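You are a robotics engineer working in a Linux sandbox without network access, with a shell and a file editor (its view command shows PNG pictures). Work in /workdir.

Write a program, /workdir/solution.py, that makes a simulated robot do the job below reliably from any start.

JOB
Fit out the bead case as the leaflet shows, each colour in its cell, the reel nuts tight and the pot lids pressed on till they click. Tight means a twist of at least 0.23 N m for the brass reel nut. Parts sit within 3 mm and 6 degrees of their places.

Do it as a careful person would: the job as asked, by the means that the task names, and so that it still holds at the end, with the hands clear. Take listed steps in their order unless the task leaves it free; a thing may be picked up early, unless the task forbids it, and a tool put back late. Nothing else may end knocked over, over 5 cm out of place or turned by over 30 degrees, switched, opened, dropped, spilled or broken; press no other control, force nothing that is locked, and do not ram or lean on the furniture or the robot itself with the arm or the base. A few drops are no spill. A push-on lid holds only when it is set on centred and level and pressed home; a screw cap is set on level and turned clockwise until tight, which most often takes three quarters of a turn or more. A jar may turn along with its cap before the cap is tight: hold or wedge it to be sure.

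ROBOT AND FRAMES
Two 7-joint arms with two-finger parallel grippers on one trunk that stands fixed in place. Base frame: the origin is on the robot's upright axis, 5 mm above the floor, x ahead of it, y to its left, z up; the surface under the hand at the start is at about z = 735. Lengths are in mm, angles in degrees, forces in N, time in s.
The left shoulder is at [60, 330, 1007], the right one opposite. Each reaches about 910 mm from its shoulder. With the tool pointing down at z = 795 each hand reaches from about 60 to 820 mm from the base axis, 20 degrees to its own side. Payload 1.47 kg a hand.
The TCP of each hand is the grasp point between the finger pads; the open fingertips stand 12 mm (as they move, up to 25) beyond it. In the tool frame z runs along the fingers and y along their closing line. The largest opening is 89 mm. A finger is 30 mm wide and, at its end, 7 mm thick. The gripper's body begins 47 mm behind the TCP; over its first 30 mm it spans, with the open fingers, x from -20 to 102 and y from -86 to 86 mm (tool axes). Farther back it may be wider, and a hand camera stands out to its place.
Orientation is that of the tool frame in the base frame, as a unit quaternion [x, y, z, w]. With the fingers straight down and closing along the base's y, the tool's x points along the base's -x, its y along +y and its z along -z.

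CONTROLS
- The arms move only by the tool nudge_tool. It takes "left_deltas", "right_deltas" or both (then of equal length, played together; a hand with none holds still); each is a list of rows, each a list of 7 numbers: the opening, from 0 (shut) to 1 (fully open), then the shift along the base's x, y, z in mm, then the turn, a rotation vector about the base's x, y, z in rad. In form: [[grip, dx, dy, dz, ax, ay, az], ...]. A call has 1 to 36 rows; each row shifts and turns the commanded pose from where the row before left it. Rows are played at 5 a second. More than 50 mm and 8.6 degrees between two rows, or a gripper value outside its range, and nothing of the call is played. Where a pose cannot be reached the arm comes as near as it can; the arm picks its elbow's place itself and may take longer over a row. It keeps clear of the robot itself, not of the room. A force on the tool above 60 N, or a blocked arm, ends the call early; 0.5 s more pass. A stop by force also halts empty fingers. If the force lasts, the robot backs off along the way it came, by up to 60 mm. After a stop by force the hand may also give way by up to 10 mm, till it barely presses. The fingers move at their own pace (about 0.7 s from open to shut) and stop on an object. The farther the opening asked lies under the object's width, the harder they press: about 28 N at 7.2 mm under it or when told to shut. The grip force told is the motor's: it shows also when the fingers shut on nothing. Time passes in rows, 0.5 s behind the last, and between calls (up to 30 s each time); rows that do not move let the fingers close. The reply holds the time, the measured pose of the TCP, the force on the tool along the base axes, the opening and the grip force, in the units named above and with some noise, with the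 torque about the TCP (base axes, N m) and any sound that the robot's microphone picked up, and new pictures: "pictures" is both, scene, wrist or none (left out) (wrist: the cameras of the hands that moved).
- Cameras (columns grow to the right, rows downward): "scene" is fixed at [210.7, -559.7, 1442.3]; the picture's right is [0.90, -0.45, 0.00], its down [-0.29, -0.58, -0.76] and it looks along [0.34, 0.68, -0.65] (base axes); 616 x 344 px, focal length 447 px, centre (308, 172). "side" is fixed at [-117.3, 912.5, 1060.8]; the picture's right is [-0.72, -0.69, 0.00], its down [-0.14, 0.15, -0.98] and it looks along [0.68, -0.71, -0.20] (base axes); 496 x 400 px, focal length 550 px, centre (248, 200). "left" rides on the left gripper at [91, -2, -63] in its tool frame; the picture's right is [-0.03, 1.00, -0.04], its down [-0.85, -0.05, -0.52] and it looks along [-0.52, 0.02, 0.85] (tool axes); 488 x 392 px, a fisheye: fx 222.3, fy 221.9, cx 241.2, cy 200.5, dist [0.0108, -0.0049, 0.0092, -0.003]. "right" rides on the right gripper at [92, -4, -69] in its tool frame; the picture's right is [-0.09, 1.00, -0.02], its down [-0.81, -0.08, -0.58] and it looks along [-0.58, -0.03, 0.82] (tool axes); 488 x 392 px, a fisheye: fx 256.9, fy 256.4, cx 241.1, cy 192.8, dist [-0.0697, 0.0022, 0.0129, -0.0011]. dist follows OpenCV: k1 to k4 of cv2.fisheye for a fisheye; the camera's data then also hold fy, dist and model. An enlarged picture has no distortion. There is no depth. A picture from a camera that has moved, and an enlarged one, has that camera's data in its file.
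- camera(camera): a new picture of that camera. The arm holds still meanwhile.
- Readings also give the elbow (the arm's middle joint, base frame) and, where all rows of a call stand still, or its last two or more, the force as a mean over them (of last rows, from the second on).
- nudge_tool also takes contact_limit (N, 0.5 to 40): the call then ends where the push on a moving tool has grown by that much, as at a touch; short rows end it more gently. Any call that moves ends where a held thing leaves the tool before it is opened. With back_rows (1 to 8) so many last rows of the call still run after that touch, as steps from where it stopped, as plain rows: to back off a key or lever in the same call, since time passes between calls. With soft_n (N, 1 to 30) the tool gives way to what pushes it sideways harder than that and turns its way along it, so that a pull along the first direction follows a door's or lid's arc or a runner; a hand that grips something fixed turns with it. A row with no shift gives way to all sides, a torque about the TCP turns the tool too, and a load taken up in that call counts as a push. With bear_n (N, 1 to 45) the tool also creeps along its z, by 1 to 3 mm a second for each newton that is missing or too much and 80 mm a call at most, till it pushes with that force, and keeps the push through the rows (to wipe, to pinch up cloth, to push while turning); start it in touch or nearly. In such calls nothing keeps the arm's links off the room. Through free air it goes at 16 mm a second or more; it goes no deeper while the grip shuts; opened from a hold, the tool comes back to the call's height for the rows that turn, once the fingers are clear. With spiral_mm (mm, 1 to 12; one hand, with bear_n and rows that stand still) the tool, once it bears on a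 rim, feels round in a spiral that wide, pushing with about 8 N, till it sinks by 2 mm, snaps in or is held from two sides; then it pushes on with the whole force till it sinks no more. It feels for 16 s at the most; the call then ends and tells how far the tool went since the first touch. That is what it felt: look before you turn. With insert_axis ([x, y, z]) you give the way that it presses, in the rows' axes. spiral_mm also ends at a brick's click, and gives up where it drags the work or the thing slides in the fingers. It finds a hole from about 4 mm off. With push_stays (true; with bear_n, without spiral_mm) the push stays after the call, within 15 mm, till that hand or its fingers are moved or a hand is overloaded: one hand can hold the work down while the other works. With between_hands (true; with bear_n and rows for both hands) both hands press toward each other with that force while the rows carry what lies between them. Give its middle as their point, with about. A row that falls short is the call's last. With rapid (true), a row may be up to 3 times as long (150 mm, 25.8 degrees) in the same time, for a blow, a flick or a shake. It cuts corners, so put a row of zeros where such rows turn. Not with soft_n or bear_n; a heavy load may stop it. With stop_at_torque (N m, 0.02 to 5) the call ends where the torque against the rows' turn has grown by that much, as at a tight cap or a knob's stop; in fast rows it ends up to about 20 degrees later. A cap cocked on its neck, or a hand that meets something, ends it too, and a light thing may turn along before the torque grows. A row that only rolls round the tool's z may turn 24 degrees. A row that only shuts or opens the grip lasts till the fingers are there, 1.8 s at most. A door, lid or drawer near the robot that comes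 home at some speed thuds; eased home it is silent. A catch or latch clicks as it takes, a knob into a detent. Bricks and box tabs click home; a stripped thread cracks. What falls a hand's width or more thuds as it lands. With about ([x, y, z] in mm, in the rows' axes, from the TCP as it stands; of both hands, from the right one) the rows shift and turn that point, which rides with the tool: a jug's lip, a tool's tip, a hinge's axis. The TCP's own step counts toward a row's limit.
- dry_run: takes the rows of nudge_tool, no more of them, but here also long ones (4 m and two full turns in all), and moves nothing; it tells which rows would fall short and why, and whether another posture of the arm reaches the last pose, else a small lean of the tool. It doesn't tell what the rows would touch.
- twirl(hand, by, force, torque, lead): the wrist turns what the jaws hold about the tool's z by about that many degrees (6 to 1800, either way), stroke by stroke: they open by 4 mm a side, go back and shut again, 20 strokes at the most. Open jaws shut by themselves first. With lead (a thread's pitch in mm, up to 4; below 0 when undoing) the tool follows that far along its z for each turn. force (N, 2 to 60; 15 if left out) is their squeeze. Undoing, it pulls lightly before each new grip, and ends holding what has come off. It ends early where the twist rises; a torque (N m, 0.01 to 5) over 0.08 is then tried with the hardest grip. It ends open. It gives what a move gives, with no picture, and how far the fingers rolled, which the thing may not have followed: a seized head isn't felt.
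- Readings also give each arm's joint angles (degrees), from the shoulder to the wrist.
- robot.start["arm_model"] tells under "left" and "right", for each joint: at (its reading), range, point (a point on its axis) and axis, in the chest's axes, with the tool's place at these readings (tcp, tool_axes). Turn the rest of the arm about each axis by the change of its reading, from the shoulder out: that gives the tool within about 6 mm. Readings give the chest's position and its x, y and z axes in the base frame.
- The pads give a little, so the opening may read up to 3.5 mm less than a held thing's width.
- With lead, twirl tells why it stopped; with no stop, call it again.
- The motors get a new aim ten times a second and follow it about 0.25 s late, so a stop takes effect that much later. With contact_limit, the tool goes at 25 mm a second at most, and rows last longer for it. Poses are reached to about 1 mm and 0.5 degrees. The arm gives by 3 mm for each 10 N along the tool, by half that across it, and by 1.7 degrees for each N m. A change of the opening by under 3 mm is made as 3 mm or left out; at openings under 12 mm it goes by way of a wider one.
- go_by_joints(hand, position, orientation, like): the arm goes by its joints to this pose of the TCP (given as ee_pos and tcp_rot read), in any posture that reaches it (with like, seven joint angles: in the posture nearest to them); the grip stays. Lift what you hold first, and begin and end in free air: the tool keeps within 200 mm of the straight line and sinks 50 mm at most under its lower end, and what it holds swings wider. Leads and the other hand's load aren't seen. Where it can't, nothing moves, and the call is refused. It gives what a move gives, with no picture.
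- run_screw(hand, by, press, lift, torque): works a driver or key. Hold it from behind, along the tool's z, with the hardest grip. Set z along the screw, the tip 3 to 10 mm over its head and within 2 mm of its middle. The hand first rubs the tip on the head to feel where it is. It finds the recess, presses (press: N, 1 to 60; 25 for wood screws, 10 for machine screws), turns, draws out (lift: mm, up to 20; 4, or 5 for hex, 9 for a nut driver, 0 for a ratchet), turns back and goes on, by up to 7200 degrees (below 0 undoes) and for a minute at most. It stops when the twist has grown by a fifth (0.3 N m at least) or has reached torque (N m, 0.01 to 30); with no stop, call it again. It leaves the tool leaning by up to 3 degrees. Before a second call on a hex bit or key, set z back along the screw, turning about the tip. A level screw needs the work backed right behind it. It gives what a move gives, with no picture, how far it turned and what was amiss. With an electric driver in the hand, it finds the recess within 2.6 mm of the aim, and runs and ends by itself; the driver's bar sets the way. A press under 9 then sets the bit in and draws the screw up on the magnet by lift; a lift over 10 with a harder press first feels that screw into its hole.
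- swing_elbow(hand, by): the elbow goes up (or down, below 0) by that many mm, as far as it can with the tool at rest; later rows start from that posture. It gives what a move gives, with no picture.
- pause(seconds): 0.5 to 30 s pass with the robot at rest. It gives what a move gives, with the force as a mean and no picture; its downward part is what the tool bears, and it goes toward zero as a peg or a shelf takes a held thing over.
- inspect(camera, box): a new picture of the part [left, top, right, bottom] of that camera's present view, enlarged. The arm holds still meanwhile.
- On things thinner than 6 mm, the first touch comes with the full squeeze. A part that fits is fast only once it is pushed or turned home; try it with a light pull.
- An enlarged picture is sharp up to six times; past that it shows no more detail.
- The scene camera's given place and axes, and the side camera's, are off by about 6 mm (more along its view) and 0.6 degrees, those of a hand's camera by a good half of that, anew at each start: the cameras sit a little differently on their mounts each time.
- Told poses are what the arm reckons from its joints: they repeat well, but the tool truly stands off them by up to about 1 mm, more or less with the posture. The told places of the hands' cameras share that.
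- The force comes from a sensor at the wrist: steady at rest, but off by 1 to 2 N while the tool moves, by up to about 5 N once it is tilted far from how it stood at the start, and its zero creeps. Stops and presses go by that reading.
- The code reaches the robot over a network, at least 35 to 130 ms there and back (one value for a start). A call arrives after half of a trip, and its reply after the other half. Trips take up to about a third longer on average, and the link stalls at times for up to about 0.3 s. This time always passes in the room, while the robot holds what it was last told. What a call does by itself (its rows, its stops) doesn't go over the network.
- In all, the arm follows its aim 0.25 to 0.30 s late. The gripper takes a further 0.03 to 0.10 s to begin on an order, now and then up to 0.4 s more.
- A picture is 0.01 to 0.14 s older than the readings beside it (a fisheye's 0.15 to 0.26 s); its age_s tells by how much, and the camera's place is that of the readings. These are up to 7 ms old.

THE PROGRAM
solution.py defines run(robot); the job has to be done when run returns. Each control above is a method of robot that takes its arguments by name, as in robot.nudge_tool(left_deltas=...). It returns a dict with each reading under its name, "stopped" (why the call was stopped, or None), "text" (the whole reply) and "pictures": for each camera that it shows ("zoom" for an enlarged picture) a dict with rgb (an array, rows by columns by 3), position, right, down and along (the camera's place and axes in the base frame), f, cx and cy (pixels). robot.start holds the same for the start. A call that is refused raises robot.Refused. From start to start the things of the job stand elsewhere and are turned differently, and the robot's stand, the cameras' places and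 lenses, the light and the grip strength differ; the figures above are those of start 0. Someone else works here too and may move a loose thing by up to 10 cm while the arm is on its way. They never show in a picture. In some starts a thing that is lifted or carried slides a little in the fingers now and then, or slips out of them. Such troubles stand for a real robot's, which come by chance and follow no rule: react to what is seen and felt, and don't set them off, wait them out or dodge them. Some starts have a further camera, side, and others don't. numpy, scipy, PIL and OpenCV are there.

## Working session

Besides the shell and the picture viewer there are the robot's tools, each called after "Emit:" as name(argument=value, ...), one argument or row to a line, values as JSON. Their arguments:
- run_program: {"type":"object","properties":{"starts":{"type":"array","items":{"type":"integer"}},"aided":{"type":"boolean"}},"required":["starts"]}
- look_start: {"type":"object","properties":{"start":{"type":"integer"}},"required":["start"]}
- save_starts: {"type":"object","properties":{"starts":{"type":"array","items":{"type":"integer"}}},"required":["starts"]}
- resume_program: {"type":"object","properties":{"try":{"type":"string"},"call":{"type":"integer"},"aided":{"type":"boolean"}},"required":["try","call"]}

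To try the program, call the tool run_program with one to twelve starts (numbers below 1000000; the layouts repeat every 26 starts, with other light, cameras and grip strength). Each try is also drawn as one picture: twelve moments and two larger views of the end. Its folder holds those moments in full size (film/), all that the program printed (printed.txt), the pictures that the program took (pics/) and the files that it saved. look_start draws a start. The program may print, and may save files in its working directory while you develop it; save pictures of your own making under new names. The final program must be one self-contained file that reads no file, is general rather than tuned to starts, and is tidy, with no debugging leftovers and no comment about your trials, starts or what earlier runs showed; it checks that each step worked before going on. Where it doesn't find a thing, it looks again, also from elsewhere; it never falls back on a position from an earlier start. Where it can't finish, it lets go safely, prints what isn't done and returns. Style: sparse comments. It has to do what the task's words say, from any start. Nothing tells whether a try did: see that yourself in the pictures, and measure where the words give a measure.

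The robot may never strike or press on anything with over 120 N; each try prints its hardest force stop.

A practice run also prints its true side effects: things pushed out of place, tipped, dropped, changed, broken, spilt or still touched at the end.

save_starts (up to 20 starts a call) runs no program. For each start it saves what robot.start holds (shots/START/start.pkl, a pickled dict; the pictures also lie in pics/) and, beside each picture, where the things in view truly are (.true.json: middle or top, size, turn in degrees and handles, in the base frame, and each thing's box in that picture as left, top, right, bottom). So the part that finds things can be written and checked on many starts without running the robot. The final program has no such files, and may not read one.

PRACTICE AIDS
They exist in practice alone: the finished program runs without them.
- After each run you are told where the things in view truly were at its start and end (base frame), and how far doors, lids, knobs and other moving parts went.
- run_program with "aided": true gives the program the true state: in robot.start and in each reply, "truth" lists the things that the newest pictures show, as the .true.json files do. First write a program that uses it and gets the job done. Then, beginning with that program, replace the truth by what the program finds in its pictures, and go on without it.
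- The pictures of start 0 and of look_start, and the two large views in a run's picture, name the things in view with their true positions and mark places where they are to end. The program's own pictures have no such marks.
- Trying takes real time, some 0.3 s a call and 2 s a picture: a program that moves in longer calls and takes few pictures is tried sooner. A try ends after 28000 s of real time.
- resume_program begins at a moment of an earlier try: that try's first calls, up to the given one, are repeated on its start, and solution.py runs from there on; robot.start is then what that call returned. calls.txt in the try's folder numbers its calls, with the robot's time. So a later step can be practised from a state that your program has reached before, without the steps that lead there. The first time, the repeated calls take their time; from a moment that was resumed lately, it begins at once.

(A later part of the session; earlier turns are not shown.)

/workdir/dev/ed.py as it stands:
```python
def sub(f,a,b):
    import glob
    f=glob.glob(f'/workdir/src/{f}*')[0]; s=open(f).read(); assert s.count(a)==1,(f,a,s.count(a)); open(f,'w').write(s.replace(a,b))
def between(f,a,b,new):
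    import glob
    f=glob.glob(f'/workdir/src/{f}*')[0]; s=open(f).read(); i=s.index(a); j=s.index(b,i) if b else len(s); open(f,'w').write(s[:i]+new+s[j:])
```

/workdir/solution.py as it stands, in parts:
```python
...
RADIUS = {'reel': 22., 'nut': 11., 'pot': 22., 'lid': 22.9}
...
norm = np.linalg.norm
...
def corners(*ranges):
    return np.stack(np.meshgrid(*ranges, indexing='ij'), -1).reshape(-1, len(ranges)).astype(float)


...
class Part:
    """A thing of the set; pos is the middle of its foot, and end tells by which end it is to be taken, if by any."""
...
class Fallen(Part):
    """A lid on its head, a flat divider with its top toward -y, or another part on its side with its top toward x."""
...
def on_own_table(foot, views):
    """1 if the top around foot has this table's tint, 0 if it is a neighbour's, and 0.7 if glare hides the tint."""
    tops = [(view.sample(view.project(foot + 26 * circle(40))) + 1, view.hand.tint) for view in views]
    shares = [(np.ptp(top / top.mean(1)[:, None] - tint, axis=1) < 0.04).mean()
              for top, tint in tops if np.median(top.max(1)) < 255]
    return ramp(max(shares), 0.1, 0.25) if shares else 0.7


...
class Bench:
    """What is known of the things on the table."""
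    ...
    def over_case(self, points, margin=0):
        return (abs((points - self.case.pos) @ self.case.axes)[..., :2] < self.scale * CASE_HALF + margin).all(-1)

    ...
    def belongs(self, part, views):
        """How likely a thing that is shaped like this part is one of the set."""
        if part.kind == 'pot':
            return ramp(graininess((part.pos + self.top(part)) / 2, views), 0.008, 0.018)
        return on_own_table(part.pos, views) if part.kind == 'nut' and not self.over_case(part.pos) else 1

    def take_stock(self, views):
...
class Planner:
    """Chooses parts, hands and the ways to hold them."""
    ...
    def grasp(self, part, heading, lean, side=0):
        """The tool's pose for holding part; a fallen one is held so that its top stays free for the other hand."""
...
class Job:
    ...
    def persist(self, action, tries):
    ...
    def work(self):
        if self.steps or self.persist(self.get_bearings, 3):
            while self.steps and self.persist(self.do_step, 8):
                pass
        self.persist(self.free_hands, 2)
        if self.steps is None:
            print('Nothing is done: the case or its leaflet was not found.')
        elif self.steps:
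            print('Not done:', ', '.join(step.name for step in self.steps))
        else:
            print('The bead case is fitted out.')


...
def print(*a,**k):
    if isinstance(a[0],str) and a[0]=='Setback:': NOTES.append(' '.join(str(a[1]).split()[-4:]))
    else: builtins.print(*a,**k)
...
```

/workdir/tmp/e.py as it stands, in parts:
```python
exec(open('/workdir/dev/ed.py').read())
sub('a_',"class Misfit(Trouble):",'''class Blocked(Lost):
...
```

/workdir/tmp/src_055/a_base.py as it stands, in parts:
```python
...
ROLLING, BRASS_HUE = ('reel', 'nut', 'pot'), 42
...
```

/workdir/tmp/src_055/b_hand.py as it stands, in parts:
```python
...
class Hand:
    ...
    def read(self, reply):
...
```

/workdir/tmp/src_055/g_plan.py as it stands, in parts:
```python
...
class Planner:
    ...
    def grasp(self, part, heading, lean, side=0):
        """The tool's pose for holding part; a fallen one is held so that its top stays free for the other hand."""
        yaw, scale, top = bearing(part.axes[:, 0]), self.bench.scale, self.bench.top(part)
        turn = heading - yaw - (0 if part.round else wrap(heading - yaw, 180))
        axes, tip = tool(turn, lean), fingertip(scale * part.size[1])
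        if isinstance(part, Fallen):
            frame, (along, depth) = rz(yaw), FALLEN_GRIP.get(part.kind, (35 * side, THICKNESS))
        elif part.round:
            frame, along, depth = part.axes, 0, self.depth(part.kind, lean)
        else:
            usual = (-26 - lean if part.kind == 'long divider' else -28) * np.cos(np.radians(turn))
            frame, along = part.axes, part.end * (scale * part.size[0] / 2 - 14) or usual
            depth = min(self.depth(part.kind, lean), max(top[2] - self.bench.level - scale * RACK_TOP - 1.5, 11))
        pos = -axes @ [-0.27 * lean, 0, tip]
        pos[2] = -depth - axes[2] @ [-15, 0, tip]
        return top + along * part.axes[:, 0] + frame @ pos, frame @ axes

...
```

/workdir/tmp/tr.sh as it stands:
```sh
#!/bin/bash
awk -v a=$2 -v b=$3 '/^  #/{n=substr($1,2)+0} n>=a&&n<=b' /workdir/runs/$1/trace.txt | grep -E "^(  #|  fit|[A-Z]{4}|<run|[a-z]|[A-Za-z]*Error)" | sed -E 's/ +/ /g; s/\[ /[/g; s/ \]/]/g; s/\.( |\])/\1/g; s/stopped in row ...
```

Emit:
run_program(
  starts=[140,144,149,151],
)

```text
start 140: the program ran to its end; ended at 2825 s after 1884 calls; force stops 0; side effects: case lid5 on the floor; picture: runs/057_start140/film.png
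truly, at the start (base frame, mm): oak bead case middle [602.0, 157.0, 767.0], turned -96.0 degrees; long divider middle [727.0, 201.0, 759.0], turned -82.0 degrees; short divider middle [706.0, -35.0, 759.0], turned 152.0 degrees; short divider middle [687.0, -71.0, 759.0], turned 152.0 degrees; short divider middle [667.0, -107.0, 759.0], turned 152.0 degrees; green bead pot middle [478.0, 47.0, 766.0], turned -40.0 degrees; red bead pot middle [868.0, -91.0, 766.0], turned -138.0 degrees; yellow bead pot middle [549.0, 439.0, 766.0], turned -70.0 degrees; orange bead pot middle [806.0, 267.0, 766.0], turned -142.0 degrees; blue bead pot middle [587.0, 547.0, 766.0], turned -87.0 degrees; purple bead pot middle [742.0, 406.0, 766.0], turned 107.0 degrees; teal cord reel middle [450.0, 353.0, 756.0], turned 20.0 degrees; pink cord reel middle [537.0, 325.0, 756.0], turned -19.0 degrees; white pot lid middle [456.0, 232.0, 745.0], turned -27.0 degrees; white pot lid middle [724.0, 541.0, 745.0], turned -143.0 degrees; white pot lid middle [388.0, 424.0, 745.0], turned -100.0 degrees
truly, at the end (base frame, mm): oak bead case middle [604.0, 158.0, 767.0], turned -95.0 degrees; long divider middle [604.0, 158.0, 761.0], turned -95.0 degrees; short divider middle [609.0, 214.0, 761.0], turned 175.0 degrees; short divider middle [604.0, 158.0, 761.0], turned 175.0 degrees; short divider middle [599.0, 102.0, 761.0], turned 175.0 degrees; green bead pot middle [639.0, 239.0, 773.0], turned -77.0 degrees; red bead pot middle [634.0, 184.0, 773.0], turned -173.0 degrees; yellow bead pot middle [629.0, 127.0, 773.0], turned -160.0 degrees; orange bead pot middle [583.0, 245.0, 773.0], turned 167.0 degrees; blue bead pot middle [578.0, 188.0, 773.0], turned -150.0 degrees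; purple bead pot middle [573.0, 133.0, 773.0], turned 53.0 degrees; teal cord reel middle [567.0, 76.0, 763.0], turned 26.0 degrees; pink cord reel middle [624.0, 70.0, 763.0], turned -3.0 degrees; white pot lid middle [634.0, 184.0, 797.0], turned -18.0 degrees; white pot lid middle [578.0, 188.0, 797.0], turned 151.0 degrees; white pot lid middle [573.0, 133.0, 797.0], turned -80.0 degrees
short divider 2 OK on short divider @178|at the short divider
reel in back cell 4 OK drop on case @418
reel in front cell 4 OK drop on case @513
nut in front cell 4 FAIL drop on pot @744|not where it was|get at the nut|has missed the nut|not where it was|get at the nut
lid in back cell 1 OK drop on nut @1281
lid in front cell 3 OK drop on lid @1474
lid in front cell 1 FAIL is to be seen|is to be seen|is to be seen|is to be seen|is to be seen|is to be seen

start 144: the program ran to its end; ended at 2378 s after 1660 calls; force stops 0; side effects: none; picture: runs/057_start144/film.png
truly, at the start (base frame, mm): oak bead case middle [508.0, 83.0, 775.0], turned 83.0 degrees; long divider middle [673.0, 138.0, 767.0], turned -81.0 degrees; short divider middle [669.0, -79.0, 767.0], turned -166.0 degrees; short divider middle [680.0, -121.0, 767.0], turned -166.0 degrees; short divider middle [690.0, -164.0, 767.0], turned -166.0 degrees; purple bead pot middle [554.0, 420.0, 775.0], turned 86.0 degrees; green bead pot middle [462.0, 520.0, 775.0], turned 97.0 degrees; yellow bead pot middle [736.0, 201.0, 775.0], turned -99.0 degrees; orange bead pot middle [440.0, 263.0, 775.0], turned -12.0 degrees; red bead pot middle [443.0, -245.0, 775.0], turned 132.0 degrees; blue bead pot middle [761.0, -32.0, 775.0], turned -81.0 degrees; teal cord reel middle [718.0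, 456.0, 764.0], turned 178.0 degrees; pink cord reel middle [642.0, 383.0, 764.0], turned 121.0 degrees; white pot lid middle [525.0, -107.0, 752.0], turned -134.0 degrees; white pot lid middle [394.0, 352.0, 752.0], turned -63.0 degrees; white pot lid middle [463.0, 355.0, 752.0], turned 123.0 degrees
truly, at the end (base frame, mm): oak bead case middle [508.0, 84.0, 775.0], turned 83.0 degrees; long divider middle [507.0, 84.0, 769.0], turned -97.0 degrees; short divider middle [500.0, 24.0, 769.0], turned 173.0 degrees; short divider middle [507.0, 84.0, 769.0], turned 173.0 degrees; short divider middle [514.0, 144.0, 769.0], turned 173.0 degrees; purple bead pot middle [467.0, -2.0, 782.0], turned 4.0 degrees; green bead pot middle [474.0, 57.0, 782.0], turned 15.0 degrees; yellow bead pot middle [481.0, 118.0, 782.0], turned 17.0 degrees; orange bead pot middle [526.0, -10.0, 782.0], turned -19.0 degrees; red bead pot middle [533.0, 49.0, 782.0], turned 154.0 degrees; blue bead pot middle [541.0, 111.0, 782.0], turned -88.0 degrees; teal cord reel middle [548.0, 170.0, 771.0], turned 142.0 degrees; pink cord reel middle [488.0, 176.0, 771.0], turned 132.0 degrees; white pot lid middle [474.0, 57.0, 807.0], turned -111.0 degrees; white pot lid middle [526.0, -10.0, 807.0], turned -109.0 degrees; white pot lid middle [541.0, 111.0, 807.0], turned 42.0 degrees
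reel in back cell 4 OK drop on pot @282
nut in back cell 4 OK drop on pot @424
pot in back cell 3 OK drop on case @740|get at the pot
lid in front cell 2 OK drop on case @1328
lid in front cell 1 OK drop on case @1498

start 149: the program ran to its end; ended at 2897 s after 1921 calls; force stops 0; side effects: case lid3 on the floor; picture: runs/057_start149/film.png
truly, at the start (base frame, mm): oak bead case middle [516.0, 203.0, 765.0], turned -78.0 degrees; long divider middle [630.0, 210.0, 757.0], turned -81.0 degrees; short divider middle [618.0, 66.0, 752.0], turned -174.0 degrees; short divider middle [612.0, -4.0, 757.0], turned 1.0 degrees; short divider middle [612.0, -48.0, 757.0], turned -180.0 degrees; red bead pot middle [782.0, -88.0, 765.0], turned 162.0 degrees; purple bead pot middle [366.0, 219.0, 765.0], turned -69.0 degrees; yellow bead pot middle [656.0, 365.0, 765.0], turned 45.0 degrees; orange bead pot middle [417.0, 424.0, 765.0], turned -82.0 degrees; green bead pot middle [584.0, 436.0, 765.0], turned -77.0 degrees; blue bead pot middle [596.0, 576.0, 765.0], turned -55.0 degrees; teal cord reel middle [396.0, -112.0, 754.0], turned 48.0 degrees; pink cord reel middle [647.0, 518.0, 754.0], turned 8.0 degrees; white pot lid middle [304.0, 513.0, 742.0], turned -135.0 degrees; white pot lid middle [326.0, 434.0, 742.0], turned -33.0 degrees; white pot lid middle [320.0, 344.0, 742.0], turned -56.0 degrees
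truly, at the end (base frame, mm): oak bead case middle [517.0, 202.0, 765.0], turned -78.0 degrees; long divider middle [517.0, 202.0, 759.0], turned -78.0 degrees; short divider middle [505.0, 262.0, 759.0], turned -168.0 degrees; short divider middle [517.0, 202.0, 759.0], turned 12.0 degrees; short divider middle [530.0, 142.0, 759.0], turned 12.0 degrees; red bead pot middle [527.0, 297.0, 772.0], turned -156.0 degrees; purple bead pot middle [541.0, 239.0, 772.0], turned -121.0 degrees; yellow bead pot middle [553.0, 178.0, 772.0], turned 27.0 degrees; orange bead pot middle [469.0, 285.0, 772.0], turned -131.0 degrees; green bead pot middle [480.0, 226.0, 772.0], turned 28.0 degrees; blue bead pot middle [17.0, 224.0, 69.0], turned 139.0 degrees; teal cord reel middle [507.0, 106.0, 761.0], turned 70.0 degrees; pink cord reel middle [565.0, 119.0, 761.0], turned -26.0 degrees; white pot lid middle [304.0, 513.0, 742.0], turned -135.0 degrees; white pot lid middle [497.0, 154.0, 766.0], turned -170.0 degrees; white pot lid middle [541.0, 239.0, 798.0], turned -29.0 degrees
short divider 3 OK drop on case @253
reel in front cell 4 OK drop on case @415
nut in back cell 4 OK drop on pot @506
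nut in front cell 4 OK drop on lid @718
pot in back cell 2 OK drop on lid @955|not where it was
pot in front cell 3 FAIL drop on case @1124|is to be seen|is to be seen|is to be seen|is to be seen|is to be seen
pot in front cell 2 OK drop on pot @1361
lid in back cell 1 FAIL drop on case @1677|get at the lid|get at the lid|get at the lid|get at the lid|get at the lid

start 151: the program ran to its end; ended at 2405 s after 1655 calls; force stops 0; side effects: none; picture: runs/057_start151/film.png
truly, at the start (base frame, mm): oak bead case middle [531.0, 119.0, 776.0], turned -75.0 degrees; long divider middle [634.0, 160.0, 768.0], turned -76.0 degrees; short divider middle [684.0, -35.0, 768.0], turned 170.0 degrees; short divider middle [676.0, -79.0, 768.0], turned 170.0 degrees; short divider middle [668.0, -123.0, 768.0], turned 170.0 degrees; orange bead pot middle [701.0, 315.0, 776.0], turned 158.0 degrees; purple bead pot middle [369.0, 133.0, 776.0], turned 140.0 degrees; yellow bead pot middle [466.0, 403.0, 776.0], turned -70.0 degrees; red bead pot middle [650.0, 372.0, 776.0], turned 56.0 degrees; green bead pot middle [317.0, 282.0, 776.0], turned -80.0 degrees; blue bead pot middle [668.0, -229.0, 776.0], turned -131.0 degrees; teal cord reel middle [353.0, 426.0, 765.0], turned 11.0 degrees; pink cord reel middle [709.0, 168.0, 765.0], turned 48.0 degrees; white pot lid middle [273.0, 440.0, 753.0], turned 16.0 degrees; white pot lid middle [702.0, 251.0, 753.0], turned 171.0 degrees; white pot lid middle [568.0, 496.0, 753.0], turned 160.0 degrees
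truly, at the end (base frame, mm): oak bead case middle [531.0, 118.0, 776.0], turned -75.0 degrees; long divider middle [531.0, 118.0, 770.0], turned -76.0 degrees; short divider middle [515.0, 178.0, 770.0], turned -165.0 degrees; short divider middle [531.0, 118.0, 770.0], turned -165.0 degrees; short divider middle [547.0, 59.0, 770.0], turned -165.0 degrees; orange bead pot middle [537.0, 216.0, 783.0], turned 158.0 degrees; purple bead pot middle [552.0, 157.0, 783.0], turned 123.0 degrees; yellow bead pot middle [567.0, 97.0, 783.0], turned -115.0 degrees; red bead pot middle [478.0, 201.0, 783.0], turned 10.0 degrees; green bead pot middle [493.0, 141.0, 783.0], turned -81.0 degrees; blue bead pot middle [509.0, 81.0, 783.0], turned -86.0 degrees; teal cord reel middle [525.0, 21.0, 773.0], turned -35.0 degrees; pink cord reel middle [585.0, 37.0, 773.0], turned -143.0 degrees; white pot lid middle [493.0, 141.0, 809.0], turned -45.0 degrees; white pot lid middle [552.0, 157.0, 809.0], turned 75.0 degrees; white pot lid middle [537.0, 216.0, 809.0], turned 59.0 degrees
short divider 2 OK on short divider @187
reel in back cell 4 OK drop on case @371
nut in front cell 4 OK drop on case @627
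lid in back cell 3 OK not where it was|drop on case @1028
lid in back cell 1 OK drop on case @1234|get at the lid
```

```bash
cd /workdir; awk '/^DROPPED 744/{p=1} /^STEP pot/{p=0} p' runs/057_start140/trace.txt | grep -E "^TROUBLE|fit (study|grip)|jaws<grip|drag|lower<grip" | grep -v "go<\|let_up\|withdraw" | sed -E 's/ +/ /g; s/\[ /[/g; s/ \]/]/g; s/ q \[[^]]*\]//; s/stopped in row.*/STOP/' | cut -c1-140 | head -40
```

```text
TROUBLE Lost drop on pot @744
 fit grip<pick nut [788] share 0.24 d [0. 0. 0.] [0. 0. 0.] at [581.31 512.65 738.78]
TROUBLE Unseen the nut is not where it was
 fit study<seek nut [834, 836] share 0.84 d [-0.65 -0.43 -0.73] [-0. 1.71 -0.5] at [581.47 513.03 738.13]
 fit study<seek nut [834, 836] share 0.79 d [0.04 -0. 0.02] [-0. -0.16 -0.1] at [581.48 513. 738.15]
TROUBLE Blocked the fingers do not get at the nut
 #842 t1304 L feel<drag<recover [581.9 513.1 800.5] [19.6 -0.1] F [0.3 0.1 0.6] T -0.02 o 0.0 STOP
 #843 t1305 L feel<drag<recover [581.7 513.1 800.2] [19.7 -0.1] F [0.3 0.4 -0.1] T -0.02 o 0.0 STOP
 fit study<seek nut [888, 890] share 0.83 d [-0.53 -0. -1.21] [0. 0.49 -1.18] at [581.32 512.58 738.05]
 fit study<seek nut [888, 890] share 0.87 d [-0.02 0.06 0.] [0. 0.16 0.06] at [581.26 512.55 738.05]
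 fit grip<pick nut [892] share 0.84 d [-0. 0.32 0.] [0. -0. -0.31] at [580.94 512.51 738.06]
 fit grip<pick nut [894] share 0.77 d [0.21 0.27 0.19] [0. -0. 0.22] at [580.64 512.68 738.25]
 fit grip<pick nut [892, 894] share 0.79 d [0.04 0.13 0.08] [0. -0. -0.14] at [580.8 512.53 738.14]
 #902 t1402 L lower<grip<pick [584.2 496.3 770.] [97.2 10.] F [0.6 0.8 0.4] T 0.02 o 34.8
 #903 t1404 L rest<jaws<grip [584.3 496.4 770.3] [97.2 10.] F [0.6 0.9 0.6] T 0.02 o 22.4 g 23.6
TROUBLE Trouble the other hand has missed the nut
 fit grip<pick nut [935] share 0.28 d [-0.98 -3.08 0.01] [0. -0. -0.] at [537.45 -131.6 738.63]
 fit grip<pick nut [937] share 0.43 d [-1.27 0.23 2.34] [0. 0. 0.] at [536.71 -130.54 740.97]
 fit grip<pick nut [935, 937] share 0.20 d [0. 0. 0.] [0. 0. 0.] at [537.45 -131.6 738.63]
TROUBLE Unseen the nut is not where it was
```

```bash
cd /workdir; tmp/tr.sh 057_start140 904 918 130; tmp/tr.sh 057_start140 977 1000 130 | grep -v "park\|look_over" | head -16
```

```text
 #904 t1405 L lift<pick [583.8 496.2 776.3] [97.2 10] F [0.6 1 0] T 0.0 o 22.4
 #905 t1406 L lift<pick [583.8 496.4 806.4] [97.2 9.9] F [-0.1 0.7 -0.8] T 0.0 o 22.4
 #906 t1408 L rise<hold_out<hand_over [583.3 495.4 1000.8] [97.2 9.8] F [0.3 0.9 -1.1] T 0.0 o 22.4
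 #907 t1414 L go<hold_out<hand_over [430.6 16 1031.3] [-90.2 10] F [0.1 0.7 -0.3] T -0.02 o 22.4
 #908 t1415 L point<hold_out<hand_over [430.6 16.1 1031.4] [-90.2 10] F [0 0.8 -0.3] T -0.02 o 22.4
 #909 t1418 R go<hand_over [430.3 -305.8 1010.1] [-90.2 0.1] F [0.5 0.4 -1] T 0.02 o 45.6
 #910 t1422 R point<hand_over [430.5 -306.2 1009.7] [-90.3 -90.1] F [0.4 -0.9 -5.1] T 0.09 o 45.6
 #911 t1423 R hand_over<do_step [429.8 -305.9 1009.6] [-89.8 -90] F [0.1 -1 -4.9] T 0.04 o 45.6
 #912 t1425 R hand_over<do_step [430.1 -85.9 1009.7] [-89.8 -90] F [0.3 -0.9 -5.1] T 0.07 o 45.6
 #913 t1426 R hand_over<do_step [430.1 -85.7 1009.7] [-90.2 -90] F [0.1 -1 -4.9] T 0.04 o 45.6
 #914 t1427 R hand_over<do_step [430.6 -55.2 1009.6] [-90.2 -90] F [-0.2 -0.8 -5] T 0.0 o 45.6
 #915 t1431 R feel<hand_over [430.8 -26.4 1009.9] [-90.2 -90] F [0.4 -1.1 -5] T 0.08 o 45.6
 #916 t1436 R rest<jaws<hand_over [430.6 -26.1 1010] [-90.2 -90] F [-0.7 -1 -5] T 0.06 o 35.6 g 27.9
 #917 t1437 R rest<jaws<hand_over [430.6 -26.1 1010] [-90.2 -90] F [0.3 -1.1 -5] T 0.06 o 46.0 g 0.0
 #918 t1439 R hand_over<do_step [429.5 -176.2 1009.4] [-90.2 -90] F [0.2 -0.9 -4.8] T 0.06 o 46.0
TROUBLE Trouble the other hand has missed the nut
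 #979 t1531 R withdraw<free_hands<persist [529.5 -530.3 1115.2] [0 27.9] F [0.3 -0.3 -1.6] T 0.04 o 46.0
STEP pot in back cell 3 980
 #981 t1536 L go<travel<grip [549.1 439.4 897.6] [15.1 0.1] F [1.2 0.6 0.6] T 0.0 o 66.4
 fit grip<pick pot [982] share 0.74 d [1.14 0.88 0] [0 0 0] at [549.8 439.82 738.55]
 #983 t1539 L go<grip<pick [550 440.1 822.9] [15.1 0.1] F [0.4 0.7 0] T 0.0 o 56.4
 fit grip<pick pot [984] share 0.65 d [0.03 0.23 -0.11] [0 0 0] at [549.83 440.05 738.44]
 fit grip<pick pot [982, 984] share 0.71 d [-0.08 0.12 -0.16] [0 0 0] at [549.71 439.94 738.39]
 #985 t1540 L ease<grip<pick [549.8 440.1 820.8] [15.1 0] F [0.4 0.9 0.2] T 0.0 o 56.4
 #986 t1541 L ease<grip<pick [550.1 440.1 821] [15.1 0.1] F [0.1 1 0.2] T 0.0 o 56.4
 #987 t1544 L lower<grip<pick [550.4 440 797.2] [15.1 0.1] F [0.6 0.5 0.4] T 0.0 o 56.4
 #988 t1545 L rest<jaws<grip [550.4 439.9 797.4] [15.1 0.1] F [0.6 0.3 0.4] T -0.01 o 43.6 g 27.6
 #989 t1547 L lift<pick [550.5 440.7 803.5] [15.1 0.1] F [0.6 1.2 -0.5] T -0.02 o 42.8
 #990 t1548 L lift<pick [550.3 440.2 833.5] [15.1 0.1] F [0.4 0.8 -0.4] T -0.01 o 42.8
 #991 t1553 L go<travel<line_up [629.7 127.5 900.8] [-80.2 0] F [0.3 1 -0.6] T -0.02 o 42.8
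 fit see_load<line_up pot [992] share 0.42 d [0.08 0.3 0] [0 0 0] at [629.78 127.17 841.63]
 fit see_load<line_up pot [992] share 0.36 d [0 0.24 0.09] [0 0 0] at [629.72 127.24 841.72]
```

```bash
cd /workdir; awk '/^DROPPED 744/{p=1} /^STEP pot/{p=0} p' runs/057_start140/trace.txt | grep "^loose" | sed -E "s/\('(pot|lid)'[^)]*\)\),? ?//g; s/ +/ /g" | cut -c1-200; grep -n -A14 "def on_own_table" src/d_find.py; python - <<'E'
exec(open('/workdir/dev/ed.py').read())
sub('g_','''        pos = -axes @ [-0.27 * lean, 0, tip]
''','''        toward_top = isinstance(part, Fallen) and part.kind in ROLLING and axes[0, 2] > 0
        pos = -axes @ [0 if toward_top else -0.27 * lean, 0, tip]
''')
E
```

```text
loose [('nut', array([581., 513., 739.])), ]
loose [('nut', array([581., 513., 738.]))]
loose [('nut', array([581., 513., 738.]))]
loose [('nut', array([ 540., -130., 739.]))]
loose [('nut', array([555., 447., 739.])), ]
164:def on_own_table(foot, views):
165-    """1 if the top around foot has this table's tint, 0 if it is a neighbour's, and 0.7 if glare hides the tint."""
166-    tops = [(view.sample(view.project(foot + 26 * circle(40))) + 1, view.hand.tint) for view in views]
167-    shares = [(np.ptp(top / top.mean(1)[:, None] - tint, axis=1) < 0.04).mean()
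168-              for top, tint in tops if np.median(top.max(1)) < 255]
169-    return ramp(max(shares), 0.1, 0.25) if shares else 0.7
170-
171-
172-def graininess(middle, views):
173-    """How grainy the thing at middle looks, all over and in every direction; beads do, and wood doesn't."""
174-    grains = []
175-    for view in views:
176-        patch = view.sample(view.project(middle + level(0 * UP, 13, 0.8) @ view.axes)).max(2)
177-        dx, dy = np.gradient(cv2.GaussianBlur(np.log(patch + 20), (0, 0), 1))
178-        xx, xy, yy = (cv2.GaussianBlur(product, (0, 0), 4) for product in (dx * dx, dx * dy, dy * dy))
```

```bash
cd /workdir; python - <<'E'
exec(open('/workdir/dev/ed.py').read())
sub('f_','''        return on_own_table(part.pos, views) if part.kind == 'nut' and not self.over_case(part.pos) else 1
''','''        if part.kind != 'nut' or self.over_case(part.pos):
            return 1
        within_pot = any(other.kind == 'pot' and norm(other.pos - part.pos) < RADIUS['pot'] for other in self.loose)
        return 0 if within_pot else on_own_table(part.pos, views)
''')
sub('h_','self.persist(self.do_step, 8)','self.persist(self.do_step, 10)')
E
rm -rf tmp/src_058; cp -r src tmp/src_058; cat src/*.py > solution.py; python - <<'E'
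import solution as S, numpy as np, types
b=S.Bench.__new__(S.Bench); b.scale=1.; b.level=0; b.case=S.Part('case',[900,0,0]); b.loose=[S.Part('pot',[0,0,0])]
print(b.belongs(S.Part('nut',[5,5,0]),[]), b.belongs(S.Part('nut',[55,5,0]),[]), b.belongs(S.Part('lid',[5,5,0]),[]))
p=S.Planner(b,[])
for h,l in ((0,0),(0,10),(180,10)):
    pos,ax=p.grasp(S.Fallen('nut',[0,0,0]),h,l); print(h,l,(pos+S.corners([-15,15],[0],[25.3])@ax.T)[:,[0,2]].round(1).tolist())
print(p.grasp(S.Part('pot',[0,0,0]),0,10)[0].round(1))
E
grep -c "" solution.py; grep -n "print(\|open(" solution.py; awk 'length>135' solution.py | wc -l
```

```text
0 0.7 1
0 0 [[-31.0, 4.0], [-1.0, 4.0]]
0 10 [[-30.8, 4.0], [-1.2, 9.2]]
180 10 [[-3.9, 4.0], [-33.4, 9.2]]
[-1.5  0.  58.2]
1870
1853:                print('Setback:', error)
1862:            print('Nothing is done: the case or its leaflet was not found.')
1864:            print('Not done:', ', '.join(step.name for step in self.steps))
1866:            print('The bead case is fitted out.')
0
```

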